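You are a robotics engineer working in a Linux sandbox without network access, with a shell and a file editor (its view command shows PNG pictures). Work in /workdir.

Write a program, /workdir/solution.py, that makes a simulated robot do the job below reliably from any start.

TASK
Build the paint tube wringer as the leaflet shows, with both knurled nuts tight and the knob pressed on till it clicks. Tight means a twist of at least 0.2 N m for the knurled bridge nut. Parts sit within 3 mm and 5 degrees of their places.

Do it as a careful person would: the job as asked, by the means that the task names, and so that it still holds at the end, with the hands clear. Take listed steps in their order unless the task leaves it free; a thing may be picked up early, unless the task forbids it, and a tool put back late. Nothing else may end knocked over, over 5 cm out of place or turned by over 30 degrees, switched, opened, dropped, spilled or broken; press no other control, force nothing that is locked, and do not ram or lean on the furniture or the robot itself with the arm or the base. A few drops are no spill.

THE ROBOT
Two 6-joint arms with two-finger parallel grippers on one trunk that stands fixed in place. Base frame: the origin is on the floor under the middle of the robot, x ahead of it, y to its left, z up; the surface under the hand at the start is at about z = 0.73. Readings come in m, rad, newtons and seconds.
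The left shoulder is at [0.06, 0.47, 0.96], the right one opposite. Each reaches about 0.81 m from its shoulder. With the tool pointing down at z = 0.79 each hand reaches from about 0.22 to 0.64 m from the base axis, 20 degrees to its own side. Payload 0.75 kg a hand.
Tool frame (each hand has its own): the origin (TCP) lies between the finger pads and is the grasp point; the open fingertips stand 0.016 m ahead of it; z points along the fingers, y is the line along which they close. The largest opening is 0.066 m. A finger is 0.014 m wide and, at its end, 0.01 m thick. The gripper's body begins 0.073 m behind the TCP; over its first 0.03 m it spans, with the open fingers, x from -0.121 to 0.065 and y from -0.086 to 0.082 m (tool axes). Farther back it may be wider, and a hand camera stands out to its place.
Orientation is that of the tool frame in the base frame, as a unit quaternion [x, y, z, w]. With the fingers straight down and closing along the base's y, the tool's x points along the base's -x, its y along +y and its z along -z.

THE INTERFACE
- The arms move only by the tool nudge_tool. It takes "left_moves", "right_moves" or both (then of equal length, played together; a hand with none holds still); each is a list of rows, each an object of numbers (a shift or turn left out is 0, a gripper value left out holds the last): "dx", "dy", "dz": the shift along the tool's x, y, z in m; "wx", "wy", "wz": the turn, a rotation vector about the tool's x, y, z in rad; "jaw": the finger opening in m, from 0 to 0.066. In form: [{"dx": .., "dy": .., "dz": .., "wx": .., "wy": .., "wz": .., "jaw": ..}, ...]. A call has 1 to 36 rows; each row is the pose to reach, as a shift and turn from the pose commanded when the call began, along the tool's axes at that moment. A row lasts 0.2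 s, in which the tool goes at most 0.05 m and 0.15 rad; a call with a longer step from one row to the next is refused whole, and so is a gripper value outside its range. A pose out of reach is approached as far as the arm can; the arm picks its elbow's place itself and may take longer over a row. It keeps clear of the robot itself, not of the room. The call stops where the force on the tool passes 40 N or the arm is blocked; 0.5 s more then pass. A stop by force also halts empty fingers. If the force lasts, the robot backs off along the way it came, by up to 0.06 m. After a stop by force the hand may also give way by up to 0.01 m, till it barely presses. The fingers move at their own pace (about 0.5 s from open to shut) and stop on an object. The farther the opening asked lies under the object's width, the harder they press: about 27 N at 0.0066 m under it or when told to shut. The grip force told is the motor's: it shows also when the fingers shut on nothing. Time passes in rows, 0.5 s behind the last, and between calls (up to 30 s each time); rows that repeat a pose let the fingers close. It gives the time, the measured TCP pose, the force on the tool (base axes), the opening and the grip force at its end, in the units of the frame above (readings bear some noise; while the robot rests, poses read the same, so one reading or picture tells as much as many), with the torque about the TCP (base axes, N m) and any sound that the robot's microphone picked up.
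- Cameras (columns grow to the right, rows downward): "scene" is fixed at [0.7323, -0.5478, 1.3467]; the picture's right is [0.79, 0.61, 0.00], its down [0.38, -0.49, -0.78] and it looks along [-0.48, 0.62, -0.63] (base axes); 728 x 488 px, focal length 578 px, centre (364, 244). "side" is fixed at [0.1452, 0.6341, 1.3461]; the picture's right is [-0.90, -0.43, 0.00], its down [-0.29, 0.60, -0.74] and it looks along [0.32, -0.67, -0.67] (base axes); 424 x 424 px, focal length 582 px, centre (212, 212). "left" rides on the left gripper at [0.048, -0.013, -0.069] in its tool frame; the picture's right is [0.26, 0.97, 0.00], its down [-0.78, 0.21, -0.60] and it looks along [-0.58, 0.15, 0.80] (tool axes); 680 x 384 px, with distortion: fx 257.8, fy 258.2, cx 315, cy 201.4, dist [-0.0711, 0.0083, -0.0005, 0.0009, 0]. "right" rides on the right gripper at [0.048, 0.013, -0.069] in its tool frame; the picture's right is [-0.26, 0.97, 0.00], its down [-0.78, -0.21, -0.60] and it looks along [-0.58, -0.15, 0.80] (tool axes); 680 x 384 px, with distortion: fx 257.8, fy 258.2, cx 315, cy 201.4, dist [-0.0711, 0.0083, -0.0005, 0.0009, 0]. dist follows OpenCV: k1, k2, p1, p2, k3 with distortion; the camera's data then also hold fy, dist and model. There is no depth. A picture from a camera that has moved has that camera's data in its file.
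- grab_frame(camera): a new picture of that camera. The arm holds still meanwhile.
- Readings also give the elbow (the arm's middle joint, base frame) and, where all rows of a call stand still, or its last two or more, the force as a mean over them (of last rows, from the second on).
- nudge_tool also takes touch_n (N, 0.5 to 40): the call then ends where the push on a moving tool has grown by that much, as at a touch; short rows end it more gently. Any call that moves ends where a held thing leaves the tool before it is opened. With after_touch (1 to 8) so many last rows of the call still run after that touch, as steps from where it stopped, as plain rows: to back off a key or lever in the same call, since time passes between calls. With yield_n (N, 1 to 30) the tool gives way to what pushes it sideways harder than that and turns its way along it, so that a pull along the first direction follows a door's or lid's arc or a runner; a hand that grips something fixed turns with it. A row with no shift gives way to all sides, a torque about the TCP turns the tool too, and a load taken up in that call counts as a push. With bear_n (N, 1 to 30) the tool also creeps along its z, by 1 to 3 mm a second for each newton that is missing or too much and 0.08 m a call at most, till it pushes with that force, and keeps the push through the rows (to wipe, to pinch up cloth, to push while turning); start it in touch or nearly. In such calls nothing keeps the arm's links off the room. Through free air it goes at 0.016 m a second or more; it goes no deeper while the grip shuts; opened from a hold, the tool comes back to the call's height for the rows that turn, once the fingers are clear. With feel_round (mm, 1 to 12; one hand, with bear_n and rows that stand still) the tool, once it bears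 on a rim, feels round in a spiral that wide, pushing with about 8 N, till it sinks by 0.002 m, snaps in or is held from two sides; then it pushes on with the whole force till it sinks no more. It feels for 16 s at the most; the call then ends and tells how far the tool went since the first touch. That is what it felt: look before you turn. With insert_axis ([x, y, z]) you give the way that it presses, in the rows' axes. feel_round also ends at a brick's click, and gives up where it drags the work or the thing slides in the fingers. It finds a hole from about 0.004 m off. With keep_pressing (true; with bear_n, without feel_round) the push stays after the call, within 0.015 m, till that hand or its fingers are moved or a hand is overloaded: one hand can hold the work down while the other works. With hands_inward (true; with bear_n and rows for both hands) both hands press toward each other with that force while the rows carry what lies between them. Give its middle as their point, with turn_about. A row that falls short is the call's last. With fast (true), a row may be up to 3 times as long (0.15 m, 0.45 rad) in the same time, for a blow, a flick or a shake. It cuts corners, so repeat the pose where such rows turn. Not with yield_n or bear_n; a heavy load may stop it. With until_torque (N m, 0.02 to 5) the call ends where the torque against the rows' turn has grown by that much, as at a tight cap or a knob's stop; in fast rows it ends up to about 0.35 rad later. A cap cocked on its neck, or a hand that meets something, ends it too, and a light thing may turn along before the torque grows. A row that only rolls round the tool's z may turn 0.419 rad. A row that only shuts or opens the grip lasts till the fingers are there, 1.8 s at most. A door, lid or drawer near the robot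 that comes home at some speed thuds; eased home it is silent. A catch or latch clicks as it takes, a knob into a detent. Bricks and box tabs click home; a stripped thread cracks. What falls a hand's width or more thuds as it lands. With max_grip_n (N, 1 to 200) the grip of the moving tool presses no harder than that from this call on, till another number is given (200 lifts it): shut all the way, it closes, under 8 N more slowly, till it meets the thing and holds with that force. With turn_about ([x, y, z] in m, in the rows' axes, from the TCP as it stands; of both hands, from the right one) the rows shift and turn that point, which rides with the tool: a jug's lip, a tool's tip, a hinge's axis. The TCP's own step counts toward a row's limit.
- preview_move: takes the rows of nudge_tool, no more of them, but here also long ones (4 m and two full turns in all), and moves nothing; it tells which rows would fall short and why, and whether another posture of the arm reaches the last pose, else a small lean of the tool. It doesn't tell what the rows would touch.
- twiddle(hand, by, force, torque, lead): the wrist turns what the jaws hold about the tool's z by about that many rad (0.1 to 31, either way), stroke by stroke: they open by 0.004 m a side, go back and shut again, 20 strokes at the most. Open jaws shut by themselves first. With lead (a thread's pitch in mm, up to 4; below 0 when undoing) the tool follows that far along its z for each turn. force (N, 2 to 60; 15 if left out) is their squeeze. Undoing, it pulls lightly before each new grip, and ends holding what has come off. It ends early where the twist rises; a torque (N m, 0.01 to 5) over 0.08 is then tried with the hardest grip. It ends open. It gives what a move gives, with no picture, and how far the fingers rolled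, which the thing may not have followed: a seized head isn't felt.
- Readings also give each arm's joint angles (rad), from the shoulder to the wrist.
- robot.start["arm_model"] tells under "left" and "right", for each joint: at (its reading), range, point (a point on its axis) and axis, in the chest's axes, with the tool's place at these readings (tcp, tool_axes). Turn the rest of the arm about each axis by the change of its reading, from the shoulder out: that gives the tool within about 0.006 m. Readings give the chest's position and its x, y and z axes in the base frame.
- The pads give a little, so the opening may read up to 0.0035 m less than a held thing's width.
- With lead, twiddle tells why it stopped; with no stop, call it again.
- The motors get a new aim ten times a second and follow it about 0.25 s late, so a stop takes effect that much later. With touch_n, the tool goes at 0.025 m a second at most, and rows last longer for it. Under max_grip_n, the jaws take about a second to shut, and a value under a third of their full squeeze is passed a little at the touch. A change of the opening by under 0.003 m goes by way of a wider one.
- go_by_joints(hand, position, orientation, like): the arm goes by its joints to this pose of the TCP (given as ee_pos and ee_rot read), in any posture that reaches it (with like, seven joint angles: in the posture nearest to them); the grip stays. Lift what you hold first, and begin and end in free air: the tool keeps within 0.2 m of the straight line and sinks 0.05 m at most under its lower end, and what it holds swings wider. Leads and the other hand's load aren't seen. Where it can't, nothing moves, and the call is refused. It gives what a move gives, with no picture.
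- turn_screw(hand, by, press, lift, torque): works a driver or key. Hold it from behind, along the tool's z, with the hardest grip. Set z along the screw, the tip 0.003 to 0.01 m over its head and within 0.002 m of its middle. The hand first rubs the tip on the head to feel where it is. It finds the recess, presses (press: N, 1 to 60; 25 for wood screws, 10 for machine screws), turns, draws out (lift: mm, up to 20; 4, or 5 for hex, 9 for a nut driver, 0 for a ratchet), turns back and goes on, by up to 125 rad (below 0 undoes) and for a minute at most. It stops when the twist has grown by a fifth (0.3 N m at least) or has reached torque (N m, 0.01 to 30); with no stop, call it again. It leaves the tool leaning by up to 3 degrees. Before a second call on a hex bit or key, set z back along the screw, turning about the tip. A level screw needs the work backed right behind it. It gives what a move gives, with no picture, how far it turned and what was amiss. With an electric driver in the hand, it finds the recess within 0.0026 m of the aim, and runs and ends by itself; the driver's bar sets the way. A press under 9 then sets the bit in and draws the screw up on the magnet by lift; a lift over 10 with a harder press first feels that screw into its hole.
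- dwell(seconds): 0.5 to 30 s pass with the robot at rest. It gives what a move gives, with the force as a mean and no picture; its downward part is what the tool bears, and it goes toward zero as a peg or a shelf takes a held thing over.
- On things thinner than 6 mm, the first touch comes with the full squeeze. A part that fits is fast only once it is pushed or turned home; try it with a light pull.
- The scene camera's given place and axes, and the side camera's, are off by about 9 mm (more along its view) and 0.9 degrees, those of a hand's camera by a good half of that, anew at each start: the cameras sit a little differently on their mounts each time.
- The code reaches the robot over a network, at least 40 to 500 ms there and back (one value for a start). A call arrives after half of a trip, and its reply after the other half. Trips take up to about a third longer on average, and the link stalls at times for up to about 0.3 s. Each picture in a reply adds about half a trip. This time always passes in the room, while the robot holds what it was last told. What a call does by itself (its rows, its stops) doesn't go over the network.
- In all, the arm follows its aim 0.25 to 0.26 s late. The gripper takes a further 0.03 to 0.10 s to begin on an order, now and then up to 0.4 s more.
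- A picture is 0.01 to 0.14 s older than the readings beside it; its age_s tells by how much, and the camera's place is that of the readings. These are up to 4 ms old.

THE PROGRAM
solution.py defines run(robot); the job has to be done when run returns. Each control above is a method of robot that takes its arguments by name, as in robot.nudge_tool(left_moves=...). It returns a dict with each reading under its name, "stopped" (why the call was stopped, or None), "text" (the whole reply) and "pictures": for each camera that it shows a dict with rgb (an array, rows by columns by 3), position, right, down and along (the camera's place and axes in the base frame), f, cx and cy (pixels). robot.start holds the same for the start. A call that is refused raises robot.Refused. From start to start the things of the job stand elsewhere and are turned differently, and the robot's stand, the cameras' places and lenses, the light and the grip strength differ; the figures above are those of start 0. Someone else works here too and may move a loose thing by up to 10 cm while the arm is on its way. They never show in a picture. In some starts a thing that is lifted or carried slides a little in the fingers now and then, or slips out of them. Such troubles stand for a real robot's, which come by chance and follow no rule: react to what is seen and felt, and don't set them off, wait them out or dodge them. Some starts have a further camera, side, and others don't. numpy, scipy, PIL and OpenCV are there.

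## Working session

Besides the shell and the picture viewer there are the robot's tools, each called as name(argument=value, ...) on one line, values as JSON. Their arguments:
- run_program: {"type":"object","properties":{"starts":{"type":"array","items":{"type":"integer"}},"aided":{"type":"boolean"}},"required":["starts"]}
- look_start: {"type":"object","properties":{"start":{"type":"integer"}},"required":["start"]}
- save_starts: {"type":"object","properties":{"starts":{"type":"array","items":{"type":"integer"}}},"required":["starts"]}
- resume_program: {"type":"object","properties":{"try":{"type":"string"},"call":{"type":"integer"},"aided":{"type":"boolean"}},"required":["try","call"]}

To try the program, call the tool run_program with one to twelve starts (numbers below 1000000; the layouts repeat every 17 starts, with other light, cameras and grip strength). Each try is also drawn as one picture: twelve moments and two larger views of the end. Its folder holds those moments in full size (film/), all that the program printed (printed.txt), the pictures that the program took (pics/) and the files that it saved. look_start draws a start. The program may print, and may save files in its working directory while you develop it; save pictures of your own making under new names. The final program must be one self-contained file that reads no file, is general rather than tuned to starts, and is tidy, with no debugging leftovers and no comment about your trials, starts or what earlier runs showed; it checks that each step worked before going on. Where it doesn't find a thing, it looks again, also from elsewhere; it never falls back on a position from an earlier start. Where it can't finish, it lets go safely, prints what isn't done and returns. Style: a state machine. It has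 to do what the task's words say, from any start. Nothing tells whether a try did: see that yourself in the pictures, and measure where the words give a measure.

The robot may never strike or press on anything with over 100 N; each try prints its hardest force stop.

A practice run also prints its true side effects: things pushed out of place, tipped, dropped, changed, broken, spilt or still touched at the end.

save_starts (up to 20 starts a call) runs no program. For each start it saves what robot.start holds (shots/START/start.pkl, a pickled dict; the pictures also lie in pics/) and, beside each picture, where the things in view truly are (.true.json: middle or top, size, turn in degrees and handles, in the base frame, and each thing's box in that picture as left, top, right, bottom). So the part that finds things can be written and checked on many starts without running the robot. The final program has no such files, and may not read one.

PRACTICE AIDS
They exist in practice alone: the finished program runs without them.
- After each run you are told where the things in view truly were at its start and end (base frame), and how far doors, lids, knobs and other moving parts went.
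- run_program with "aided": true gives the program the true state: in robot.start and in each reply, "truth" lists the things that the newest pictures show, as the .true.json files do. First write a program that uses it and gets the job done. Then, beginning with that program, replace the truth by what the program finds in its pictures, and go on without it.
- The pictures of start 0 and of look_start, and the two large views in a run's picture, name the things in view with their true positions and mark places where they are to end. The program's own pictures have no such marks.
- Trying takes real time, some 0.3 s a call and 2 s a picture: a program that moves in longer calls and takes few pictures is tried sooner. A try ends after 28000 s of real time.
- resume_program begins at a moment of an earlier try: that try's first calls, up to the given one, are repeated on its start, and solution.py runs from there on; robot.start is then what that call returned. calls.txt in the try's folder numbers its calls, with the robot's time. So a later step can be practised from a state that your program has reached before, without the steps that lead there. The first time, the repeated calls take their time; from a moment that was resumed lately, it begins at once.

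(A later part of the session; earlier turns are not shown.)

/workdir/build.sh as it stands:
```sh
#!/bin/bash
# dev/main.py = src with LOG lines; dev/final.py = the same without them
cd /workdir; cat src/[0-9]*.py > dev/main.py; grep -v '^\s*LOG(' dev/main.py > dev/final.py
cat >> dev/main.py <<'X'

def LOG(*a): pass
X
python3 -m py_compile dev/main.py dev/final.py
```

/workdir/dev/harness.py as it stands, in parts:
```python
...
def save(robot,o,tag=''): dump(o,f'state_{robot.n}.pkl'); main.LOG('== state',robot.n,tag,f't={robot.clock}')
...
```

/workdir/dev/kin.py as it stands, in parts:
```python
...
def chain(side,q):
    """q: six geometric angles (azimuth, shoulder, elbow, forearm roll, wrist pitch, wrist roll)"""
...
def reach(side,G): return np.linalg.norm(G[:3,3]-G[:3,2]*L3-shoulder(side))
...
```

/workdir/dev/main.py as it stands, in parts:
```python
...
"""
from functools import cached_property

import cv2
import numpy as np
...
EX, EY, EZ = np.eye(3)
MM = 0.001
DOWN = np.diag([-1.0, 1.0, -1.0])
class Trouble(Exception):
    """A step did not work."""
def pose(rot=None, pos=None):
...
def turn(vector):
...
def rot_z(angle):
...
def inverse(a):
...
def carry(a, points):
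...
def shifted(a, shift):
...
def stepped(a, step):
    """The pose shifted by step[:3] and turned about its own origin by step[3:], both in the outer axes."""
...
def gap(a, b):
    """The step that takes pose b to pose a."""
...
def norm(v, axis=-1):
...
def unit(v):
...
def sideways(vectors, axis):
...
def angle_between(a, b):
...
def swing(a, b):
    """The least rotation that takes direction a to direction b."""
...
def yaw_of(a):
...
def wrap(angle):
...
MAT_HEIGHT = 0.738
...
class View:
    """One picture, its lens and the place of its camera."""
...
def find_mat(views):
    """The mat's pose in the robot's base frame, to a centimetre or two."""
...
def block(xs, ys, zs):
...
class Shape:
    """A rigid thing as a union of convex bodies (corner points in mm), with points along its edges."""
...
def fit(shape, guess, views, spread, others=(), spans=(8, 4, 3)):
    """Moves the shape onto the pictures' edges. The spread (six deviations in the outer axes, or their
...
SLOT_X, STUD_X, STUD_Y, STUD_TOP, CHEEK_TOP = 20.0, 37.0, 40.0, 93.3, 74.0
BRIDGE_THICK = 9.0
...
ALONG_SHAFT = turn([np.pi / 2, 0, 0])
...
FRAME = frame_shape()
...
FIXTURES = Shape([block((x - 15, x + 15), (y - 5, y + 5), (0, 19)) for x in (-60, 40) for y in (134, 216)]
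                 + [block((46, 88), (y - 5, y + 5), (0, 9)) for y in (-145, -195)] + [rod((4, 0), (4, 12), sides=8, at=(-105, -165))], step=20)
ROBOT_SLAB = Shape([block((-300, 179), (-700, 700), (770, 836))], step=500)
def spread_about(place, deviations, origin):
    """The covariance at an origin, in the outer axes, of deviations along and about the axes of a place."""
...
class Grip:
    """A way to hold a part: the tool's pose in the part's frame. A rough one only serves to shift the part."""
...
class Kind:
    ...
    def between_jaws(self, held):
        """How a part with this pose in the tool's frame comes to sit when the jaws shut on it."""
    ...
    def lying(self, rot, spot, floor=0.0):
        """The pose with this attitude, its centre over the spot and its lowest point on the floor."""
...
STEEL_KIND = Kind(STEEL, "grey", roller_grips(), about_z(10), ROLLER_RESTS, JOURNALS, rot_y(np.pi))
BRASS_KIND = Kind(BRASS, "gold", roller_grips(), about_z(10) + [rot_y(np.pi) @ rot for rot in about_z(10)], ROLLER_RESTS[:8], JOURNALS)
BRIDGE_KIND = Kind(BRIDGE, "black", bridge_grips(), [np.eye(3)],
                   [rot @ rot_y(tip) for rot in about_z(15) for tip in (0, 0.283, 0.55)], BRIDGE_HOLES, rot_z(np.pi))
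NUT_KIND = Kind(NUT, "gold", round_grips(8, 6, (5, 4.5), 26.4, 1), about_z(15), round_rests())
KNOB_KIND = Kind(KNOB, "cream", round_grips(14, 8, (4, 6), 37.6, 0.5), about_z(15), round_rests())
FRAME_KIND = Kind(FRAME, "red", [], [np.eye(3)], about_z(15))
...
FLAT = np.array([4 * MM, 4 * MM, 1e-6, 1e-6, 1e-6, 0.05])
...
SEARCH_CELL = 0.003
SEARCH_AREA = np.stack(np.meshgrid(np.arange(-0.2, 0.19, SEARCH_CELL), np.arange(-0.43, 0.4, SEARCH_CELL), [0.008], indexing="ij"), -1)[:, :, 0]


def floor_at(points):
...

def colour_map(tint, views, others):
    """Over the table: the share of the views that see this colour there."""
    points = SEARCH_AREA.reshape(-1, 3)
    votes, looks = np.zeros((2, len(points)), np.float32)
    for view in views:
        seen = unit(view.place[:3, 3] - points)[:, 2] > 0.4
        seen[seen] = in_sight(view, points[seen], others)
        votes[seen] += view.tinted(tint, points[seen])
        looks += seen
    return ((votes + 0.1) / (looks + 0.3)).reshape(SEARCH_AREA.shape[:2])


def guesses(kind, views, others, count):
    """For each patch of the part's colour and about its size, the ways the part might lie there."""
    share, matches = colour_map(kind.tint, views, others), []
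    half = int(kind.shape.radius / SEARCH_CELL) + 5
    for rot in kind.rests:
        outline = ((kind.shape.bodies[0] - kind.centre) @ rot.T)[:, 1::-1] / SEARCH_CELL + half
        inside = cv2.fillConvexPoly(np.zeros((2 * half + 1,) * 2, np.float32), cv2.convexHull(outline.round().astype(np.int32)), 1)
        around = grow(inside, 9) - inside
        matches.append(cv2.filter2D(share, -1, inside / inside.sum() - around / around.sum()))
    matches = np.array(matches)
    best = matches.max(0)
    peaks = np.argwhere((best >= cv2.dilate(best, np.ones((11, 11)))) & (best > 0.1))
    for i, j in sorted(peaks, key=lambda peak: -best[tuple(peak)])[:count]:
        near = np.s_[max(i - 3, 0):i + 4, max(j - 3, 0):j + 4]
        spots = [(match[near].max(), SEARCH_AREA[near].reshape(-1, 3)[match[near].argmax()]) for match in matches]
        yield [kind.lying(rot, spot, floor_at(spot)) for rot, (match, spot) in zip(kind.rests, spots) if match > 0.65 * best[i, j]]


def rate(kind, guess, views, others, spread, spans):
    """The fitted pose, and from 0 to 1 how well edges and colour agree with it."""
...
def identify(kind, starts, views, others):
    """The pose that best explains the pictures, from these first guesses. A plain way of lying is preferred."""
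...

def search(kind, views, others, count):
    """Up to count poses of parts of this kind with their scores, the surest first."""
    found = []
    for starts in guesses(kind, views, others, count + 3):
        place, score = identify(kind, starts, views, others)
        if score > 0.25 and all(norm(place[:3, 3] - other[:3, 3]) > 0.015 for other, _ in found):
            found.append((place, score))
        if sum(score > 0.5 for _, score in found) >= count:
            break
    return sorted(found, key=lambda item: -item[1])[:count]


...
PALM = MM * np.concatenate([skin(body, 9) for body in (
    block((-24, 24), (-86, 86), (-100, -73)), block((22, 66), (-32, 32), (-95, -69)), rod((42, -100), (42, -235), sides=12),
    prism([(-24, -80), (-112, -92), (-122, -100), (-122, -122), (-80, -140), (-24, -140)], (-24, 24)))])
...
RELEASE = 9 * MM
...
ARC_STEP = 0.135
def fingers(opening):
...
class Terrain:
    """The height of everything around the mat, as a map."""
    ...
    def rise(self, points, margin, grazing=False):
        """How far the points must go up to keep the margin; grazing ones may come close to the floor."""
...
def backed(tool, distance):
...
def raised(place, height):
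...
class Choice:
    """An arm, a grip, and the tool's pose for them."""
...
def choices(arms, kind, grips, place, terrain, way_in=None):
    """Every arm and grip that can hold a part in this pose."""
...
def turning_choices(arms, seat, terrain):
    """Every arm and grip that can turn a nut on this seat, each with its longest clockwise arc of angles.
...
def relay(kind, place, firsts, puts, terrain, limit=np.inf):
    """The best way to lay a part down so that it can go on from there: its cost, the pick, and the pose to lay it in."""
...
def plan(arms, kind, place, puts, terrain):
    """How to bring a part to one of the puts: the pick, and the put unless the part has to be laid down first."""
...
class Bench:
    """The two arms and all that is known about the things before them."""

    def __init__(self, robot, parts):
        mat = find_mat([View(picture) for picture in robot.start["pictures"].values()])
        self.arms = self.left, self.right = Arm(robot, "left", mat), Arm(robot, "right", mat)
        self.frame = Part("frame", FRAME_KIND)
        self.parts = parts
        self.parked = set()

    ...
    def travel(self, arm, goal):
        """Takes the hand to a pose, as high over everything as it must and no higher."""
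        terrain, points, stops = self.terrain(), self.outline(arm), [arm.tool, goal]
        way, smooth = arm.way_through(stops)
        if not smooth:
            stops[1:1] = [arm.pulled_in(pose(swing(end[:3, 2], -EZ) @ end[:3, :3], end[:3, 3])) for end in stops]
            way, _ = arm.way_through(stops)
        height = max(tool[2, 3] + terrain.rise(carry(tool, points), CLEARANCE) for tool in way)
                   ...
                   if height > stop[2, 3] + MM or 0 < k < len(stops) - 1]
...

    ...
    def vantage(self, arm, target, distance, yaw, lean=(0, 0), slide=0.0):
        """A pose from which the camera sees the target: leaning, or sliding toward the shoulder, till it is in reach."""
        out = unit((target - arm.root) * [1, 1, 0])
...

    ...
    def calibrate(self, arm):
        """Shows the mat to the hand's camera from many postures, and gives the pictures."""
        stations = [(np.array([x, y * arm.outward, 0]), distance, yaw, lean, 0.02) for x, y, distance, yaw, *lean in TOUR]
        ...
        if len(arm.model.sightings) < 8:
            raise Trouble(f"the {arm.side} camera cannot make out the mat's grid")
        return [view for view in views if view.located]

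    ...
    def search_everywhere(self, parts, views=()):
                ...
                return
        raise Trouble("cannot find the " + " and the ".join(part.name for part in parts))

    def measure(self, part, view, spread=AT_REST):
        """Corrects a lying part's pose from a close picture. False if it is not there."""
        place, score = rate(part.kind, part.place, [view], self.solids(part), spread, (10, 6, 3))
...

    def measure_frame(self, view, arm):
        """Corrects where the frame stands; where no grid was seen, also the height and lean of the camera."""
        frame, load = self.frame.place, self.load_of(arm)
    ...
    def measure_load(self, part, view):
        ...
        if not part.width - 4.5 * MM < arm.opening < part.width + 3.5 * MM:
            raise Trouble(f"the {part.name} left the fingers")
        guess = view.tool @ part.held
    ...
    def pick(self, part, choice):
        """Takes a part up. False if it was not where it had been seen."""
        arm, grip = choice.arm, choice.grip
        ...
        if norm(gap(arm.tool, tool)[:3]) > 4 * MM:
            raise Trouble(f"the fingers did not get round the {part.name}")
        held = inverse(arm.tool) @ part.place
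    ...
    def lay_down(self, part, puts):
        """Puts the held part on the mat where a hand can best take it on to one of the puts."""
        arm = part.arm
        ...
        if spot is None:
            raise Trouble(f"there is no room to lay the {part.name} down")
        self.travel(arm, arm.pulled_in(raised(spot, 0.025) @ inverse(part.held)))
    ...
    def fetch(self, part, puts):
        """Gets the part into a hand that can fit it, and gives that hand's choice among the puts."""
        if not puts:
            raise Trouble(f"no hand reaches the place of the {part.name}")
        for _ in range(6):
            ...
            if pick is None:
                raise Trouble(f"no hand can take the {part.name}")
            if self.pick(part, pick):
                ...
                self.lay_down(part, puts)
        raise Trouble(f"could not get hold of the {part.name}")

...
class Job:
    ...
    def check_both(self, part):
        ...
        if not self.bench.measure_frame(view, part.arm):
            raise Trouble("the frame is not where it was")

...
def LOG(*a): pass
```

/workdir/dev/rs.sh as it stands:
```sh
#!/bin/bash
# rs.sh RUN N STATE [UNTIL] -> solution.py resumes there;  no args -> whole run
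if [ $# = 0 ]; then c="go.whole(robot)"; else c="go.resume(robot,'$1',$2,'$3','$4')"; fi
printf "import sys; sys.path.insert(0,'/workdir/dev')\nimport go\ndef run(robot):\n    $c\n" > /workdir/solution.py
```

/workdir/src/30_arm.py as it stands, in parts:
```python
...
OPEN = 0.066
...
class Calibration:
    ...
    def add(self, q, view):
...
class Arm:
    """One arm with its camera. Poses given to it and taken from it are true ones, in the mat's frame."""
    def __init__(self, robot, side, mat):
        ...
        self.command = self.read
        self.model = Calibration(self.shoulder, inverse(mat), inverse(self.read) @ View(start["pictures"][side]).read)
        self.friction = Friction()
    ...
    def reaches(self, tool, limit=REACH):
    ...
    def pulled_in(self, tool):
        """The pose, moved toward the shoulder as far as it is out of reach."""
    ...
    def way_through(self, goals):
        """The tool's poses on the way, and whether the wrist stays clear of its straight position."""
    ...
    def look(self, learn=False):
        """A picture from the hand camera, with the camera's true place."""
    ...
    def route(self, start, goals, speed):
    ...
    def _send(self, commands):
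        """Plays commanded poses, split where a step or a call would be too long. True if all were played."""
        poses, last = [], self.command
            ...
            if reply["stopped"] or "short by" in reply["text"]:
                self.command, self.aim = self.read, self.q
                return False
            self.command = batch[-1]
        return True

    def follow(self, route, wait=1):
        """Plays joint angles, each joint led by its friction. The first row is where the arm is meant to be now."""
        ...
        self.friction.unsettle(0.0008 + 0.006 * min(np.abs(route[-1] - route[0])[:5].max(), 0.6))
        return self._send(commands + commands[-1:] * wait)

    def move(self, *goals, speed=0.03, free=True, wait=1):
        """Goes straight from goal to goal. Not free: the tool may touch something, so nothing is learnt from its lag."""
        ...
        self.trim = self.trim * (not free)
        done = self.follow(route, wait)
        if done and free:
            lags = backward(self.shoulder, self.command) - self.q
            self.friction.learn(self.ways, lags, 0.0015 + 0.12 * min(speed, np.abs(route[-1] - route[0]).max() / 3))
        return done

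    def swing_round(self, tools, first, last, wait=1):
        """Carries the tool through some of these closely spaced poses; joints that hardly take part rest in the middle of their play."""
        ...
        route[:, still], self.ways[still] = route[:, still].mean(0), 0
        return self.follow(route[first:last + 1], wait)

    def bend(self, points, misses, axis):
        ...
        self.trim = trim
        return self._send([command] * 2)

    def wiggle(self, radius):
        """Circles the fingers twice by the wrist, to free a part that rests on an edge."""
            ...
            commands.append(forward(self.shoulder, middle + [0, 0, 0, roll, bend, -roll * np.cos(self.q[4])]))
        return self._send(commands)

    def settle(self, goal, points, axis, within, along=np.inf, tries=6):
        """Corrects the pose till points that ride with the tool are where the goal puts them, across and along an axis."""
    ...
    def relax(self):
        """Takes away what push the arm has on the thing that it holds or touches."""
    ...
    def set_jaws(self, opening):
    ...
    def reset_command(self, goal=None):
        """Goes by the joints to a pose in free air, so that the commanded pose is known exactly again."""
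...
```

```bash
cd /workdir; cp -r src /tmp/src_ctx4; python3 - <<'E'
import re
def sub(f,a,b,n=1):
    s=open(f).read(); assert s.count(a)>=1,(f,a); open(f,'w').write(s.replace(a,b) if n==0 else s.replace(a,b,n))
f='src/30_arm.py'
sub(f,'''where a step or a call would be too long. True if all were played."""''','''where a step or a call would be too long."""''')
sub(f,'''                self.command, self.aim = self.read, self.q
                return False
            self.command = batch[-1]
        return True
''','''                self.command, self.aim = self.read, self.q
                raise Trouble(f"{reply['stopped'] or 'a pose was out of reach'}")
            self.command = batch[-1]
''')
sub(f,"        return self._send(commands + commands[-1:] * wait)","        self._send(commands + commands[-1:] * wait)")
sub(f,'''        done = self.follow(route, wait)
        if done and free:
''','''        self.follow(route, wait)
        if free:
''')
sub(f,'''/ 3))
        return done
''','''/ 3))
''')
sub(f,"        return self.follow(route[first:last + 1], wait)","        self.follow(route[first:last + 1], wait)")
sub(f,"        return self._send([command] * 2)","        self._send([command] * 2)")
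sub(f,"        return self._send(commands)\n","        self._send(commands)\n")

f='src/40_search.py'
sub(f,'''SEARCH_AREA = np.stack(np.meshgrid(np.arange(-0.2, 0.19, SEARCH_CELL), np.arange(-0.43, 0.4, SEARCH_CELL), [0.008], indexing="ij"), -1)[:, :, 0]
''','''SEARCH_AREA = np.stack(np.meshgrid(np.arange(-0.2, 0.19, SEARCH_CELL), np.arange(-0.43, 0.4, SEARCH_CELL), [0.008], indexing="ij"), -1)[:, :, 0]
LEDGES = np.array([80, 15, 40, 62]) * MM
''')
sub(f,'''def colour_map(tint, views, others):
    """Over the table: the share of the views that see this colour there."""
    points = SEARCH_AREA.reshape(-1, 3)
''','''def colour_map(tint, views, others, level):
    """Over the table: the share of the views that see this colour there, just above a level."""
    points = SEARCH_AREA.reshape(-1, 3) + level * EZ
''')
sub(f,'''def guesses(kind, views, others, count):
    """For each patch of the part's colour and about its size, the ways the part might lie there."""
    share, matches = colour_map(kind.tint, views, others), []
''','''def guesses(kind, views, others, count, level):
    """For each patch of the part's colour and about its size, the ways the part might lie there."""
    share, matches = colour_map(kind.tint, views, others, level), []
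''')
sub(f,"kind.lying(rot, spot, floor_at(spot)) for rot, (match","kind.lying(rot, spot, level or floor_at(spot)) for rot, (match")
sub(f,'''def search(kind, views, others, count):
    """Up to count poses of parts of this kind with their scores, the surest first."""
    found = []
    for starts in guesses(kind, views, others, count + 3):
        place, score = identify(kind, starts, views, others)
        if score > 0.25 and all(norm(place[:3, 3] - other[:3, 3]) > 0.015 for other, _ in found):
            found.append((place, score))
        if sum(score > 0.5 for _, score in found) >= count:
            break
    return sorted(found, key=lambda item: -item[1])[:count]
''','''def search(kind, views, others, count, hints):
    """Up to count poses of parts of this kind with their scores, the surest first.
    It tries the hinted poses, then the table, then the frame's ledges."""
    found, levels = [], [0.0] if kind is FRAME_KIND else [0.0, *LEDGES]
    for starts in chain(hints, *(guesses(kind, views, others, 2 if level else count + 3, level) for level in levels)):
        found = sorted(found + [identify(kind, starts, views, others)], key=lambda item: -item[1])
        LOG("  candidates", *[x for item in found[:3] for x in item])
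        found = [(place, score) for k, (place, score) in enumerate(found)
                 if score > 0.25 and all(norm(place[:3, 3] - better[:3, 3]) > 0.015 for better, _ in found[:k])]
        if sum(score > 0.5 for _, score in found) >= count:
            break
    return found[:count]
''')
sub('src/10_geometry.py',"from functools import cached_property\n","from functools import cached_property\nfrom itertools import chain\n")
E
cat > src/60_bench.py <<'E'
# ---------------------------------------------------------------------------------------------- handling

TOUR = ((0, 0.06, 0.30, 0, 0, 0), (0, 0.06, 0.26, -50, 0, 0), (0, 0.06, 0.22, -100, 0, 0), (0, 0.06, 0.22, -40, 20, 0),
        (0, 0.06, 0.22, -10, 0, 25), (0, 0.06, 0.22, 20, -15, 0), (0, 0.06, 0.22, 60, 0, 0), (0, 0.06, 0.22, 100, 0, -10),
        (0, 0.06, 0.22, 40, 10, -20), (0, 0.06, 0.2, 0, 0, 0))
SWEEP = ((-0.07, 0.2, 0.24, 0), (0.08, 0.2, 0.24, -40), (0, 0.25, 0.24, 60), (0.09, 0.03, 0.24, -150), (0.06, 0, 0.24, 20), (-0.1, 0, 0.24, 90))
UNKNOWN = Shape([block((-200, 180), (-430, 400), (0, 97))], step=500)
CLEARANCE = 16 * MM
HOVER = 0.045
FINGERTIPS = np.array([[0, -0.02, 0.01], [0, 0.02, 0.01]])
AT_REST = np.array([4 * MM, 4 * MM, 0.6 * MM, 0.015, 0.015, 0.06])
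CAMERA_DOUBT = np.array([1 * MM, 1 * MM, 1 * MM, 0.008, 0.008, 0.008])
FRAME_TOP, FRAME_SEEN = EZ * CHEEK_TOP * MM, 0.4
IN_FINGERS = np.array([3 * MM, 0.3 * MM, 2.5 * MM, 0.025, 0.1, 0.012])
SLIDES = [np.array([x * MM, 0, z * MM, 0, tip, 0]) for x, z, tip in ((-7, 0, 0), (7, 0, 0), (0, 5, 0), (0, 0, -0.15), (0, 0, 0.15))]


class Part:
    """A thing of the job: where it is, who holds it how, and its seat on the frame.
    It comes to its seat from the side way_in and first meets the frame at the distance entry.
    A fitted part rides with the frame; it is done when its step is."""

    def __init__(self, name, kind, seat=None, way_in=EZ, entry=0.0):
        self.name, self.kind, self.seat, self.way_in, self.entry = name, kind, seat, way_in, entry
        self.place = self.arm = self.held = self.width = None
        self.match = 1.0
        self.lost, self.fitted, self.done = True, False, False


class Bench:
    """The two arms and all that is known about the things before them."""

    def __init__(self, robot, parts):
        mat = find_mat([View(picture) for picture in robot.start["pictures"].values()])
        self.arms = self.left, self.right = Arm(robot, "left", mat), Arm(robot, "right", mat)
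        self.frame = Part("frame", FRAME_KIND)
        self.parts = parts
        self.things = [self.frame, *parts]
        self.parked = set()

    def solids(self, *without):
        known = [part for part in self.things if not (part.lost or part.fitted and self.frame.lost or part.arm or part in without)]
        return [(ROBOT_SLAB, self.slab), (FIXTURES, np.eye(4))] + [(part.kind.shape, part.place) for part in known]

    @property
    def slab(self):
        base = self.left.model.base
        return pose(rot_z(yaw_of(base)), [*base[:2, 3], -MAT_HEIGHT])

    def terrain(self, *without):
        return Terrain(self.solids(*without) + [(UNKNOWN, np.eye(4))] * any(part.lost for part in self.things))

    def load_of(self, arm):
        return next((part for part in self.parts if part.arm is arm), None)

    def put(self, part, place):
        for rider in self.parts if part is self.frame else ():
            if rider.fitted:
                rider.place = place @ inverse(part.place) @ rider.place
        part.place, part.lost = place, False

    def misfit(self, part):
        """How far the part is from its seat: along its way in, aside, and in tilt."""
        place = inverse(self.frame.place) @ part.place
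        offset, tilt = (place - part.seat)[:3, 3], angle_between(place[:3, 2], part.seat[:3, 2])
        tilt = min(tilt, np.pi - tilt) if part.kind is BRASS_KIND else tilt
        return offset @ part.way_in, norm(sideways(offset, part.way_in)), tilt

    def way_out(self, part):
        """The shift that takes the part clear of what it rests on or is threaded on."""
        along, aside, _ = self.misfit(part)
        if aside < 10 * MM and -5 * MM < along < part.entry:
            return self.frame.place[:3, :3] @ part.way_in * (part.entry - along + 12 * MM)
        return EZ * 25 * MM

    # ------------------------------------------------------------------ going about

    def outline(self, arm):
        load = self.load_of(arm)
        points = [PALM, fingers(arm.opening)]
        return np.concatenate(points + [carry(load.held, load.kind.shape.points)] if load else points)

    def travel(self, arm, goal):
        """Takes the hand to a pose, as high over everything as it must and no higher."""
        terrain, points, stops = self.terrain(), self.outline(arm), [arm.tool, goal]
        way, smooth = arm.way_through(stops)
        if not smooth:
            stops[1:1] = [arm.pulled_in(pose(swing(end[:3, 2], -EZ) @ end[:3, :3], end[:3, 3])) for end in stops]
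            way, _ = arm.way_through(stops)
        height = max(tool[2, 3] + terrain.rise(carry(tool, points), CLEARANCE) for tool in way)
        corners = [arm.pulled_in(raised(stop, max(0.0, height - stop[2, 3]))) for k, stop in enumerate(stops)
                   if height > stop[2, 3] + MM or 0 < k < len(stops) - 1]
        self.parked.discard(arm)
        arm.move(*corners, goal, speed=0.022 if self.load_of(arm) else 0.032, wait=2)

    def park(self, arm):
        if arm not in self.parked:
            self.travel(arm, arm.model.base @ pose(DOWN, [0.33, 0.45 * arm.outward, 1.0]))
            self.parked.add(arm)

    def other(self, arm):
        return self.right if arm is self.left else self.left

    def withdraw(self, arm):
        """Backs the hand out of whatever went wrong into free air, and brings its command in order."""
        load, tool = self.load_of(arm), arm.tool
        if load is not None:
            load.place = tool @ load.held
            if not self.holds(load):
                load.arm, load.lost, load = None, True, None
        arm.relax()
        if load is None:
            arm.set_jaws(min(OPEN, arm.opening + RELEASE))
        out = arm.pulled_in(backed(tool, 0.03) if load is None else shifted(tool, self.way_out(load)))
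        clear = arm.pulled_in(raised(out, max(0.0, self.terrain().rise(carry(out, self.outline(arm)), CLEARANCE))))
        arm.move(out, clear, speed=0.008, free=False)
        arm.reset_command()

    def vantage(self, arm, target, distance, yaw, lean=(0, 0), slide=0.0):
        """A pose from which the camera sees the target: leaning, or sliding toward the shoulder, till it is in reach."""
        out = unit((target - arm.root) * [1, 1, 0])
        heading = rot_z(np.arctan2(out[1], out[0]))
        terrain, points = self.terrain(), self.outline(arm)
        for k in range(14):
            tilt = np.radians([lean[0] * arm.outward, lean[1] - (0 if slide else 3.5 * k), 0])
            rot = turn(heading @ tilt) @ heading @ rot_z(np.radians(yaw) * arm.outward) @ DOWN
            camera = pose(rot) @ arm.model.mount
            tool = pose(rot, target - out * slide * k - distance * camera[:3, :3] @ unit([0, -0.3, 1]) - camera[:3, 3])
            tool = raised(tool, max(0.0, terrain.rise(carry(tool, points), CLEARANCE) + 0.01))
            if arm.reaches(tool, 0.578):
                return tool
        return None

    def views_from(self, arm, stations, learn=False):
        views = []
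        self.park(self.other(arm))
        for station in stations:
            tool = self.vantage(arm, *station)
            if tool is not None:
                self.travel(arm, tool)
                views.append(arm.look(learn))
        return views

    # ------------------------------------------------------------------ looking

    def calibrate(self, arm):
        """Shows the mat to the hand's camera from many postures, and gives the pictures."""
        stations = [(np.array([x, y * arm.outward, 0]), distance, yaw, lean, 0.02) for x, y, distance, yaw, *lean in TOUR]
        views = self.views_from(arm, stations, learn=True) + self.sweep(arm, learn=True)
        if len(arm.model.sightings) < 8:
            raise Trouble(f"the {arm.side} camera cannot make out the mat's grid")
        return [view for view in views if view.located]

    def sweep(self, arm, learn=False, twist=0):
        stations = [(np.array([x, y * arm.outward, 0]), distance, yaw + twist) for x, y, distance, yaw in SWEEP]
        return self.views_from(arm, stations, learn)

    def hints(self, part):
        """Where to look first for a part seen before: where that was, and on the way into its seat."""
        if part.place is None:
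            return []
        near = part.seat is not None and not self.frame.lost and norm((part.place - self.frame.place @ part.seat)[:3, 3]) < 0.08
        return [[part.place]] + [[self.frame.place @ shifted(part.seat, part.way_in * part.entry * share) for share in (0, 0.5, 1)]] * bool(near)

    def recognise(self, views):
        """Searches the pictures for the things that are lost. True if none is left."""
        for part in self.things:
            if part.lost and (part is self.frame or not self.frame.lost):
                alike = [other for other in self.things if other.lost and other.kind is part.kind]
                hints = [hint for other in alike for hint in self.hints(other)]
                for other, (place, score) in zip(alike, search(part.kind, views, self.solids(), len(alike), hints)):
                    self.put(other, place)
                    LOG("found", other.name, place, score)
        return not any(part.lost for part in self.things)

    def find_lost(self, views=()):
        """Searches these pictures, then looks all over the table, again and again from other sides."""
        views, twists = list(views), [0, 45, -45]
        while not (views and self.recognise(views[-32:])):
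            if not twists:
                raise Trouble("cannot find the " + " and the ".join(part.name for part in self.things if part.lost))
            twist = twists.pop(0)
            views += [view for arm in sorted(self.arms, key=lambda arm: arm in self.parked) for view in self.sweep(arm, twist=twist)]

    def relocate(self, part, arm):
        """Finds a thing that is no longer where it was: first close by, then all over the table."""
        part.lost = True
        self.find_lost(self.views_from(arm, [(part.place[:3, 3] * [1, 1, 0], 0.25, yaw) for yaw in (-70, 0, 70)]))

    def measure(self, part, view, spread=AT_REST):
        """Corrects a lying part's pose from a close picture. False if it is not there."""
        place, score = rate(part.kind, part.place, [view], self.solids(part), spread, (10, 6, 3))
        LOG("measure", part.name, gap(place, part.place), score)
        if score > 0.25:
            part.place = place
        return score > 0.25

    def measure_frame(self, view, arm):
        """Corrects where the frame stands; where no grid was seen, also the height and lean of the camera."""
        frame, load = self.frame.place, self.load_of(arm)
        others = self.solids(self.frame) + ([(load.kind.shape, view.tool @ load.held)] if load else [])
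        spread = np.diag(FLAT ** 2) + spread_about(view.place, CAMERA_DOUBT / (6 if view.located else 1), frame[:3, 3])
        place, score = max((fit(FRAME, frame, [view], spread, others, spans) for spans in ((5, 3), (14, 9, 5, 3))), key=lambda found: found[1])
        LOG("frame", gap(place, frame), score)
        if score < FRAME_SEEN:
            self.frame.lost = True
            raise Trouble("the frame is not where it was")
        self.put(self.frame, pose(rot_z(yaw_of(place)), carry(place, FRAME_TOP) * [1, 1, 0]))
        fix = self.frame.place @ inverse(place)
        arm.touch_up, view.place, view.tool = fix @ arm.touch_up, fix @ view.place, fix @ view.tool

    @staticmethod
    def holds(part):
        return part.width - 4.5 * MM < part.arm.opening < part.width + 3.5 * MM

    def measure_load(self, part, view):
        """Corrects how the part sits between the fingers; where it matches worse than before, it may have slid far."""
        if not self.holds(part):
            raise Trouble(f"the {part.name} left the fingers")

        def fitted(slide):
            guess = view.tool @ stepped(part.held, slide)
            return fit(part.kind.shape, guess, [view], spread_about(view.tool, IN_FINGERS, guess[:3, 3]), (), (12, 6, 3))

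        place, score = fitted(np.zeros(6))
        if score < 0.8 * part.match:
            place, score = max([(place, 1.1 * score), *map(fitted, SLIDES)], key=lambda found: found[1])
        LOG("load", part.name, gap(inverse(view.tool) @ place, part.held), score, part.arm.opening)
        part.held, part.place, part.match = inverse(view.tool) @ place, place, score

    # ------------------------------------------------------------------ taking and leaving

    def pick(self, part, choice):
        """Takes a part up. False if it was not where it had been seen."""
        arm, grip = choice.arm, choice.grip
        part.place = choice.tool @ inverse(grip.tool)
        self.park(self.other(arm))
        arm.set_jaws(grip.opening)
        self.travel(arm, backed(choice.tool, HOVER))
        if not self.measure(part, arm.look()) or norm((part.place @ grip.tool - choice.tool)[:3, 3]) > 5 * MM:
            self.relocate(part, arm)
            return False
        tool = part.place @ grip.tool
        for distance in (0.02, 0.007, 0.0):
            arm.move(backed(tool, distance), speed=0.008)
        arm.settle(tool, FINGERTIPS, EZ, 1.0 * MM, 1.3 * MM)
        LOG("at grip", part.name, gap(arm.tool, tool), arm.force)
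        if norm(gap(arm.tool, tool)[:3]) > 4 * MM:
            raise Trouble(f"the fingers did not get round the {part.name}")
        held = inverse(arm.tool) @ part.place
        arm.set_jaws(0)
        part.arm, part.width, part.match = arm, grip.width, 0.55
        part.held = part.kind.between_jaws(held)
        arm.move(arm.pulled_in(shifted(tool, self.way_out(part))), speed=0.01)
        self.measure_load(part, arm.look())
        return True

    def let_go(self, part):
        arm = part.arm
        part.place = arm.tool @ part.held
        arm.relax()
        arm.set_jaws(min(OPEN, part.width + RELEASE))
        part.arm = None
        tool = arm.tool
        arm.move(backed(tool, 0.012), backed(tool, HOVER), speed=0.01)

    def lay_down(self, part, puts):
        """Puts the held part on the mat where a hand can best take it on to one of the puts."""
        arm = part.arm
        hold = Choice(0.0, arm, Grip(inverse(part.held), part.width, part.width + RELEASE, 0.0), arm.tool)
        cost, _, spot = relay(part.kind, part.place, [hold], puts, Terrain(self.solids()))
        LOG("lay", part.name, cost, spot)
        if spot is None:
            raise Trouble(f"there is no room to lay the {part.name} down")
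        self.travel(arm, arm.pulled_in(raised(spot, 0.025) @ inverse(part.held)))
        self.measure_load(part, arm.look())
        for height in (0.012, 0.004, 0.0):
            arm.move(raised(spot, height) @ inverse(part.held), speed=0.006, free=height > 0)
        LOG("laid", gap(arm.tool @ part.held, spot), arm.force)
        self.let_go(part)
        part.place = shifted(spot, (part.place - spot)[:3, 3] * [1, 1, 0])

    def fetch(self, part, puts):
        """Gets the part into a hand that can fit it, and gives that hand's choice among the puts."""
        if not puts:
            raise Trouble(f"no hand reaches the place of the {part.name}")
        for _ in range(6):
            pick, put = plan(self.arms, part.kind, part.place, puts, self.terrain(part))
            if pick is None:
                raise Trouble(f"no hand can take the {part.name}")
            if self.pick(part, pick):
                if put is not None:
                    return put
                self.lay_down(part, puts)
        raise Trouble(f"could not get hold of the {part.name}")


E
cat > src/70_job.py <<'E'
# ---------------------------------------------------------------------------------------------- the job

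THREAD_START, LEAD, FEEL_HEIGHT = 6.3 * MM, 1 * MM / (2 * np.pi), 0.9 * MM
APPROACH, CAUGHT, SNAP_TRAVEL = 8 * MM, 3.5 * MM, 2.5 * MM
WIGGLES = np.array([2, 3, 4, 4]) * MM
SEATED = np.array([2 * MM, 2 * MM, 2 * MM, 0.04, 0.04, 0.04])
ON_STUD = np.array([0.3 * MM, 0.3 * MM, 3 * MM, 0.005, 0.005, 1e-4])
NUDGES = np.array([[0, 0], [0, 0], [0.8, 0], [-0.8, 0], [0, 0.8], [0, -0.8]]) * MM
TIGHT, ROLL_FRICTION = 0.2, 0.05
MOST_TROUBLES = 12


def kit():
    """The parts in the leaflet's order."""
    def seat(rot, *place):
        return pose(rot, np.array(place) * MM)

    nut_level = CHEEK_TOP + BRIDGE_THICK
    return [Part("steel roller", STEEL_KIND, seat(ALONG_SHAFT, SLOT_X, 0, 38), EZ, 47 * MM),
            Part("brass roller", BRASS_KIND, seat(ALONG_SHAFT, SLOT_X, 0, 59.5), EZ, 26 * MM),
            Part("bridge", BRIDGE_KIND, seat(None, STUD_X - 10, 0, CHEEK_TOP), EZ, (STUD_TOP - CHEEK_TOP) * MM),
            Part("left nut", NUT_KIND, seat(None, STUD_X, STUD_Y, nut_level), EZ, (STUD_TOP - nut_level) * MM),
            Part("right nut", NUT_KIND, seat(None, STUD_X, -STUD_Y, nut_level), EZ, (STUD_TOP - nut_level) * MM),
            Part("knob", KNOB_KIND, seat(ALONG_SHAFT, SLOT_X, -53.5, 38), -EY, 14.5 * MM)]


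class Job:
    """The assembly as a state machine: each state is a method that gives the next state."""

    def __init__(self, robot):
        self.robot, self.parts = robot, kit()
        self.bench = self.part = None
        self.calibrated = False
        self.troubles = 0

    def step(self, state):
        try:
            return state()
        except (Trouble, self.robot.Refused, np.linalg.LinAlgError) as trouble:
            print("Trouble:", trouble)
            LOG("TROUBLE", trouble)
            self.troubles += 1
            return self.recover if self.bench and self.troubles < MOST_TROUBLES else self.give_up

    # ------------------------------------------------------------------ states

    def look_round(self):
        bench = self.bench = self.bench or Bench(self.robot, self.parts)
        for arm in bench.arms:
            arm.reset_command()
        views = bench.calibrate(bench.right) + bench.calibrate(bench.left)
        self.calibrated = True
        bench.find_lost(views)
        return self.choose_part

    def choose_part(self):
        self.part = next((part for part in self.parts if not part.done), None)
        if self.part is None:
            return self.finish
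        return {NUT_KIND: self.start_nut, KNOB_KIND: self.press_on}.get(self.part.kind, self.lower_in)

    def lower_in(self):
        bench, part = self.bench, self.part
        if not self.sits(part):
            puts = choices(bench.arms, part.kind, part.kind.fine_grips, self.at(part.seat), bench.terrain(part), EZ)
            self.thread(part, self.take(part, puts), 0.0)
            self.leave(part)
        part.fitted = part.done = True
        return self.choose_part

    def start_nut(self):
        bench, nut = self.bench, self.part
        loose = [part for part in self.parts if part.kind is NUT_KIND and not part.fitted]
        for part, place in zip(loose, sorted((part.place for part in loose), key=self.nut_order)):
            part.place = place
        puts = turning_choices(bench.arms, self.at(nut.seat), bench.terrain(nut))
        if puts and self.sits(nut, nut.entry):
            self.turner = min(puts.values(), key=lambda put: put.total)
            self.reach_for(nut, self.turner)
        else:
            self.turner = bench.fetch(nut, puts)
            self.thread(nut, nut.seat @ pose(rot_z(self.turner.arc[0])), THREAD_START)
            nut.arm.relax()
            nut.place = self.at(raised(nut.seat, THREAD_START))
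        nut.arm, nut.fitted = None, True
        return self.tighten_nut

    def tighten_nut(self):
        nut, put = self.part, self.turner
        height, unseen, twists = self.bench.misfit(nut)[0], 0.0, []
        LOG("arc", len(put.arc), np.degrees(np.arccos(-put.grip.tool[2, 2])))
        for _ in range(int(14 * 2 * np.pi / np.ptp(put.arc)) + 2):
            turned = self.stroke(nut, put, height, twists)
            height, unseen = max(0.0, height - LEAD * turned), unseen + turned
            if unseen > 9 or height < FEEL_HEIGHT:
                height, unseen = self.nut_height(nut, height, put.arm), 0.0
            if is_tight(twists) and height < FEEL_HEIGHT:
                nut.arm, nut.width, nut.held = put.arm, put.grip.width, inverse(put.arm.tool) @ self.at(nut.seat)
                self.leave(nut)
                nut.done = True
                return self.choose_part
            self.grip_again(nut, put, height)
        raise Trouble(f"the {nut.name} does not get tight")

    def press_on(self):
        bench, knob = self.bench, self.part
        way_in = self.bench.frame.place[:3, :3] @ knob.way_in
        goal = shifted(self.at(knob.seat), way_in * 3 * MM)
        seat = self.take(knob, choices(bench.arms, KNOB_KIND, KNOB_KIND.fine_grips, goal, bench.terrain(knob), way_in))
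        arm = knob.arm
        arm.sounds.clear()
        aim = self.thread(knob, seat, SNAP_TRAVEL)
        while not any("snap" in sound or "click" in sound for sound in arm.sounds):
            aim -= 1.5 * MM
            if aim < -16 * MM:
                raise Trouble("the knob did not click")
            self.push(knob, seat, knob.way_in * aim)
            LOG("press", aim * 1e3, self.offset(knob, seat) * 1e3, arm.force)
        self.leave(knob)
        if any("pop" in sound for sound in arm.sounds):
            raise Trouble("the knob came loose again")
        knob.done = True
        return self.choose_part

    def recover(self):
        """Frees the hands, and finds the frame and every loose part anew."""
        bench = self.bench
        if not self.calibrated:
            return self.look_round
        for arm in bench.arms:
            if arm not in bench.parked:
                bench.withdraw(arm)
            load = bench.load_of(arm)
            if load is not None:
                if bench.frame.lost:
                    bench.relocate(bench.frame, arm)
                bench.lay_down(load, {})
        for part in bench.things:
            part.fitted, part.lost = part.done, not part.done
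        bench.find_lost()
        return self.choose_part

    def give_up(self):
        for arm in self.bench.arms if self.bench else ():
            with suppress(Trouble, self.robot.Refused):
                self.bench.withdraw(arm)
                if self.bench.load_of(arm):
                    self.bench.lay_down(self.bench.load_of(arm), {})
                self.bench.park(arm)
        print("Not done:", ", ".join(part.name for part in self.parts if not part.done) or "clearing the hands")

    def finish(self):
        for arm in self.bench.arms:
            self.bench.park(arm)
        print("The wringer is built.")

    # ------------------------------------------------------------------ putting parts in

    def at(self, seat):
        return self.bench.frame.place @ seat

    def sits(self, part, play=2.8 * MM):
        along, aside, tilt = self.bench.misfit(part)
        return abs(along) < play and aside < 2.8 * MM and tilt < 0.07

    def take(self, part, puts):
        """Fetches the part, and gives its seat turned as suits the hand."""
        frame = self.bench.frame.place
        put = self.bench.fetch(part, puts)
        return pose((inverse(frame) @ put.tool @ inverse(put.grip.tool))[:3, :3], part.seat[:3, 3])

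    def tool_for(self, part, seat, offset):
        return self.at(shifted(seat, offset)) @ inverse(part.held)

    def offset(self, part, seat):
        """Where the held part is from its seat, in the frame's axes."""
        return (inverse(self.bench.frame.place) @ part.arm.tool @ part.held)[:3, 3] - seat[:3, 3]

    def check_both(self, part):
        view = part.arm.look()
        self.bench.measure_load(part, view)
        self.bench.measure_frame(view, part.arm)

    def push(self, part, seat, offset):
        part.arm.move(self.tool_for(part, seat, offset), speed=0.004, free=False)

    def slide(self, part, seat, end, nudge):
        """Feeds the part toward its seat in steps, keeping it lined up, till it is at the end or stays behind. Gives the aim reached."""
        arm, way_in, entry = part.arm, part.way_in, part.entry
        axis, guides = self.bench.frame.place[:3, :3] @ way_in, carry(part.held, part.kind.guides)
        aim, slack, stuck_at, wiggles = entry + APPROACH, 0.0, np.inf, []
        while True:
            distance = self.offset(part, seat) @ way_in
            LOG("slide", aim * 1e3, self.offset(part, seat) * 1e3, arm.force)
            if distance > entry + MM:
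                slack = min(distance - aim, 3.5 * MM)
            behind = distance - aim - slack
            if distance < stuck_at - 1.5 * MM:
                stuck_at, wiggles = distance, list(WIGGLES)
            if distance < end + 0.3 * MM or behind > CAUGHT and (distance < end + 1.5 * MM or not wiggles):
                return aim
            if behind > CAUGHT:
                LOG("  wiggle")
                arm.wiggle(wiggles.pop(0))
                aim -= MM
            else:
                close = -MM < distance - entry < 4.5 * MM
                if behind < CAUGHT / 2:
                    arm.settle(self.tool_for(part, seat, way_in * distance + nudge), guides, axis, (0.6 if close else 1.1) * MM, tries=1 + 2 * close)
                aim -= 2 * MM if abs(distance - entry) < 6 * MM or behind > CAUGHT / 2 else 3.5 * MM
            self.push(part, seat, way_in * aim + nudge)

    def thread(self, part, seat, end):
        """Lines the held part up before its entry and slides it in till it is this far from its seat.
        Tries anew where it catches. Gives the aim reached."""
        arm, way_in, entry = part.arm, part.way_in, part.entry
        self.bench.travel(arm, arm.pulled_in(self.tool_for(part, seat, way_in * (entry + 0.024))))
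        for nudge in NUDGES @ np.array([EX, np.cross(way_in, EX)]):
            arm.move(self.tool_for(part, seat, way_in * (entry + APPROACH + 0.005)), speed=0.006)
            self.check_both(part)
            arm.move(self.tool_for(part, seat, way_in * (entry + APPROACH) + nudge), speed=0.004)
            aim = self.slide(part, seat, end, nudge)
            self.check_both(part)
            along, _, tilt = self.bench.misfit(part)
            LOG("threaded", self.offset(part, seat) * 1e3, np.degrees(tilt))
            if along - end < min(2.5 * MM, (entry - end) / 2) and tilt < 0.09:
                return aim
        raise Trouble(f"the {part.name} does not go into its place")

    def leave(self, part):
        """Lets go, and sees that the part sits in its place."""
        bench, arm = self.bench, part.arm
        bench.let_go(part)
        part.place, part.fitted = self.at(part.seat), True
        view = arm.look()
        bench.measure_frame(view, arm)
        if not (bench.measure(part, view, SEATED) and self.sits(part)):
            raise Trouble(f"the {part.name} does not sit in its place")
        part.place = self.at(part.seat)

    # ------------------------------------------------------------------ nuts

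    def nut_order(self, place):
        """A nut that is on the stud already comes first, else the one farther left."""
        return norm((place - self.at(self.part.seat))[:3, 3]) > 15 * MM, -place[1, 3]

    def stroke(self, nut, put, height, twists):
        """Turns the held nut clockwise about its stud, near its seat in short steps that add to the twists felt. Gives the angle done."""
        arm, axis = put.arm, self.at(nut.seat)
        start = inverse(axis) @ arm.tool
        angles = put.arc[0] - put.arc
        tools = [axis @ pose(rot_z(-angle), -EZ * min(LEAD * angle, max(height, 0))) @ start for angle in angles]
        done = 0
        while done < len(angles) - 1 and not is_tight(twists) and abs(arm.opening - put.grip.width) < 3 * MM:
            goal = min(max(done + 2, int((height - FEEL_HEIGHT) / LEAD / ARC_STEP)), len(angles) - 1)
            arm.swing_round(tools, done, goal, wait=2)
            done = goal
            if height - LEAD * angles[done] < FEEL_HEIGHT:
                twists.append(-arm.torque @ arm.tool[:3, 2] / -arm.tool[2, 2] - ROLL_FRICTION)
            LOG("stroke", angles[done], (height - LEAD * angles[done]) * 1e3, gap(arm.tool, tools[done]), arm.opening, arm.force, -arm.torque @ arm.tool[:3, 2], arm.torque[2])
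        return angles[done]

    def nut_height(self, nut, guess, arm):
        view = arm.look()
        nut.place = self.at(raised(nut.seat, guess))
        self.bench.measure_frame(view, arm)
        if not self.bench.measure(nut, view, ON_STUD):
            raise Trouble(f"the {nut.name} is not on its stud")
        return self.bench.misfit(nut)[0]

    def reach_for(self, nut, put):
        """Brings the open hand down round a nut that is on its stud."""
        bench, arm, height = self.bench, put.arm, self.bench.misfit(nut)[0]
        bench.park(bench.other(arm))
        arm.set_jaws(put.grip.opening)
        bench.travel(arm, backed(raised(put.tool, height), HOVER))
        height = self.nut_height(nut, height, arm)
        arm.move(backed(self.at(raised(nut.seat, height) @ pose(rot_z(put.arc[0]))) @ put.grip.tool, 0.004), speed=0.008)
        self.grip_again(nut, put, height)

    def grip_again(self, nut, put, height):
        """Opens, swings back to the start of the arc and takes hold of the nut anew."""
        arm, arc = put.arm, put.arc
        arm.relax()
        arm.set_jaws(put.grip.opening)
        level = raised(self.at(nut.seat), max(1.5 * MM, height - MM))
        here = arc[0] - (arc[0] + 0.3 - yaw_of(inverse(level) @ arm.tool @ inverse(put.grip.tool))) % (2 * np.pi) + 0.3
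        tools = [level @ pose(rot_z(a)) @ put.grip.tool for a in np.linspace(here, arc[0], int(abs(arc[0] - here) / ARC_STEP) + 2)]
        arm.swing_round(tools, 0, len(tools) - 1)
        middle = carry(inverse(put.grip.tool), [NUT_KIND.centre])
        if not arm.settle(tools[-1], middle, EZ, 0.9 * MM, 1.8 * MM) and norm(gap(arm.tool, tools[-1])[:3]) > 3.5 * MM:
            raise Trouble(f"the hand cannot get round the {nut.name}")
        arm.set_jaws(0)
        if abs(arm.opening - put.grip.width) > 3 * MM:
            raise Trouble(f"the {nut.name} is not on its stud")
        arm.relax()


def is_tight(twists):
    """Whether the twist has been high twice running, or fairly high for so long that the fingers must have slipped."""
    return any(len(twists) >= count and np.median(twists[-count:]) > level for count, level in ((2, TIGHT + 0.1), (4, TIGHT + 0.05), (7, TIGHT)))


def run(robot):
    job = Job(robot)
    state = job.look_round
    while state:
        state = job.step(state)
E
sed -i 's/^from functools import cached_property/from contextlib import suppress\nfrom functools import cached_property/' src/10_geometry.py
sed -i 's/        self.bench = self.part = None/        self.bench = self.part = self.turner = None/' src/70_job.py
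cat > dev/go.py <<'E'
import sys; sys.path.insert(0,'/workdir/dev')
import main,harness as H,traceback,numpy as np,time
def drive(robot,job,state,until=None):
    t0=time.time()
    try:
        while state and not (until and until in (state.__name__, job.part and job.part.name)):
            state=job.step(state)
            if state and state.__name__!='choose_part': H.save(robot,job,state.__name__+' '+(job.part.name if job.part else ''))
    except Exception as e:
        main.LOG(traceback.format_exc()); print('FAILED',state.__name__,robot.n,repr(e))
    print('calls',robot.n,'t',robot.clock,'real',int(time.time()-t0),'cpu',int(time.process_time()))
def resume(robot,run,n,name,until=None):
    robot,job=H.resume(robot,run,n)
    drive(robot,job,getattr(job,name),until)
def whole(robot):
    robot=H.wrap(robot); job=main.Job(robot); drive(robot,job,job.look_round)
E
./build.sh; dev/rs.sh; python3 dev/layouts.py | cut -c1-250
```

```text
 0 mat 0.39, 0.03 stL 545/656 stR 608/591 |B   26,-259 t15 784/429 y 139 |N  102,  77 t 0 564/720 |N -114,-247 t 0 720/332 |K -107,  25 t 0 471/570
 1 mat 0.44, 0.03 stL 580/686 stR 639/623 |B   -1,-221 t16 761/470 y 120 |N -115, -59 t 0 565/514 |N  121, -80 t 0 722/653 |K  103,  85 t 0 599/758
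 2 mat 0.49, 0.08 stL 586/755 stR 638/693 |B  -95,-266 t 0 736/439 y  -7 |N  106, 154 t 0 585/884 |N -144,-183 t 0 640/465 |K  147,-106 t 0 760/728
 3 mat 0.34, 0.03 stL 513/630 stR 579/561 |B  120,   7 t16 589/645 y  67 |N -126,-248 t 0 705/295 |N  -37,-150 t 0 638/426 |K   57,-115 t 0 649/511
 4 mat 0.39, 0.08 stL 510/698 stR 569/630 |B   95,-106 t16 653/614 y -20 |N  -12,-206 t 0 675/468 |N -146,-157 t 0 577/433 |K  -98, -59 t 0 505/543
 5 mat 0.34, 0.13 stL 440/718 stR 499/645 |B   33,-140 t 5 573/556 y -79 |N  136,-158 t 0 648/606 |N  -62,-146 t 0 532/503 |K  -42,-273 t39 657/404
 6 mat 0.44, 0.03 stL 580/686 stR 639/623 |B -137,-239 t 7 721/356 y  88 |N -118, 117 t 0 415/670 |N  123,-111 t 0 746/635 |K -127, -20 t 0 525/542
 7 mat 0.44,-0.07 stL 653/610 stR 717/553 |B   21,-162 t 4 808/466 y -80 |N   35,-267 t44 907/435 |N  147, -19 t 0 768/650 |K -130,-200 t 0 781/320
 8 mat 0.34, 0.13 stL 440/718 stR 499/645 |B   94,-167 t 2 630/572 y-172 |N  107,-104 t 0 589/629 |N   -1, -97 t 0 518/575 |K   72,-231 t 0 670/509
 9 mat 0.49, 0.18 stL 532/836 stR 575/770 |B   85,-217 t16 722/672 y-164 |N  153,  74 t 0 621/929 |N  -35,-248 t 0 667/563 |K -119,-253 t 0 625/504
10 mat 0.49, 0.18 stL 532/836 stR 575/770 |B   18,-116 t16 604/697 y-180 |N   89, -38 t 0 613/802 |N   17,-294 t 0 735/571 |K  -66,-301 t 0 694/504
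11 mat 0.49,-0.02 stL 650/680 stR 709/623 |B   19,-151 t16 782/539 y 122 |N  109, -77 t 0 782/655 |N -143, -33 t 0 596/506 |K  107,-162 t 0 844/609
12 mat 0.44, 0.08 stL 547/726 stR 603/661 |B  139, -51 t16 681/719 y  89 |N  116, 158 t 0 547/864 |N -101,-215 t 0 666/435 |K  -56,-331 t 0 790/391
13 mat 0.39, 0.08 stL 510/698 stR 569/630 |B   96,-259 t33 776/515 y 178 |N  -15,-258 t 0 720/429 |N  140, -76 t 0 661/667 |K  -67,-192 t 0 638/444
14 mat 0.44, 0.03 stL 580/686 stR 639/623 |B  -48,-264 t14 778/407 y-126 |N  102,  98 t 0 591/768 |N  120,  35 t 0 643/732 |K -142,-147 t 0 633/425
15 mat 0.44,-0.02 stL 616/647 stR 678/587 |B   56,-228 t 4 840/489 y  14 |N  100, -78 t 0 743/607 |N   -2,-109 t 0 708/509 |K -135,-271 t39 799/303
16 mat 0.44, 0.13 stL 517/767 stR 568/700 |B   36,-276 t13 743/527 y -86 |N  124,  56 t 0 578/827 |N -109, -42 t 0 468/620 |K -126, 121 t 0 335/764
```

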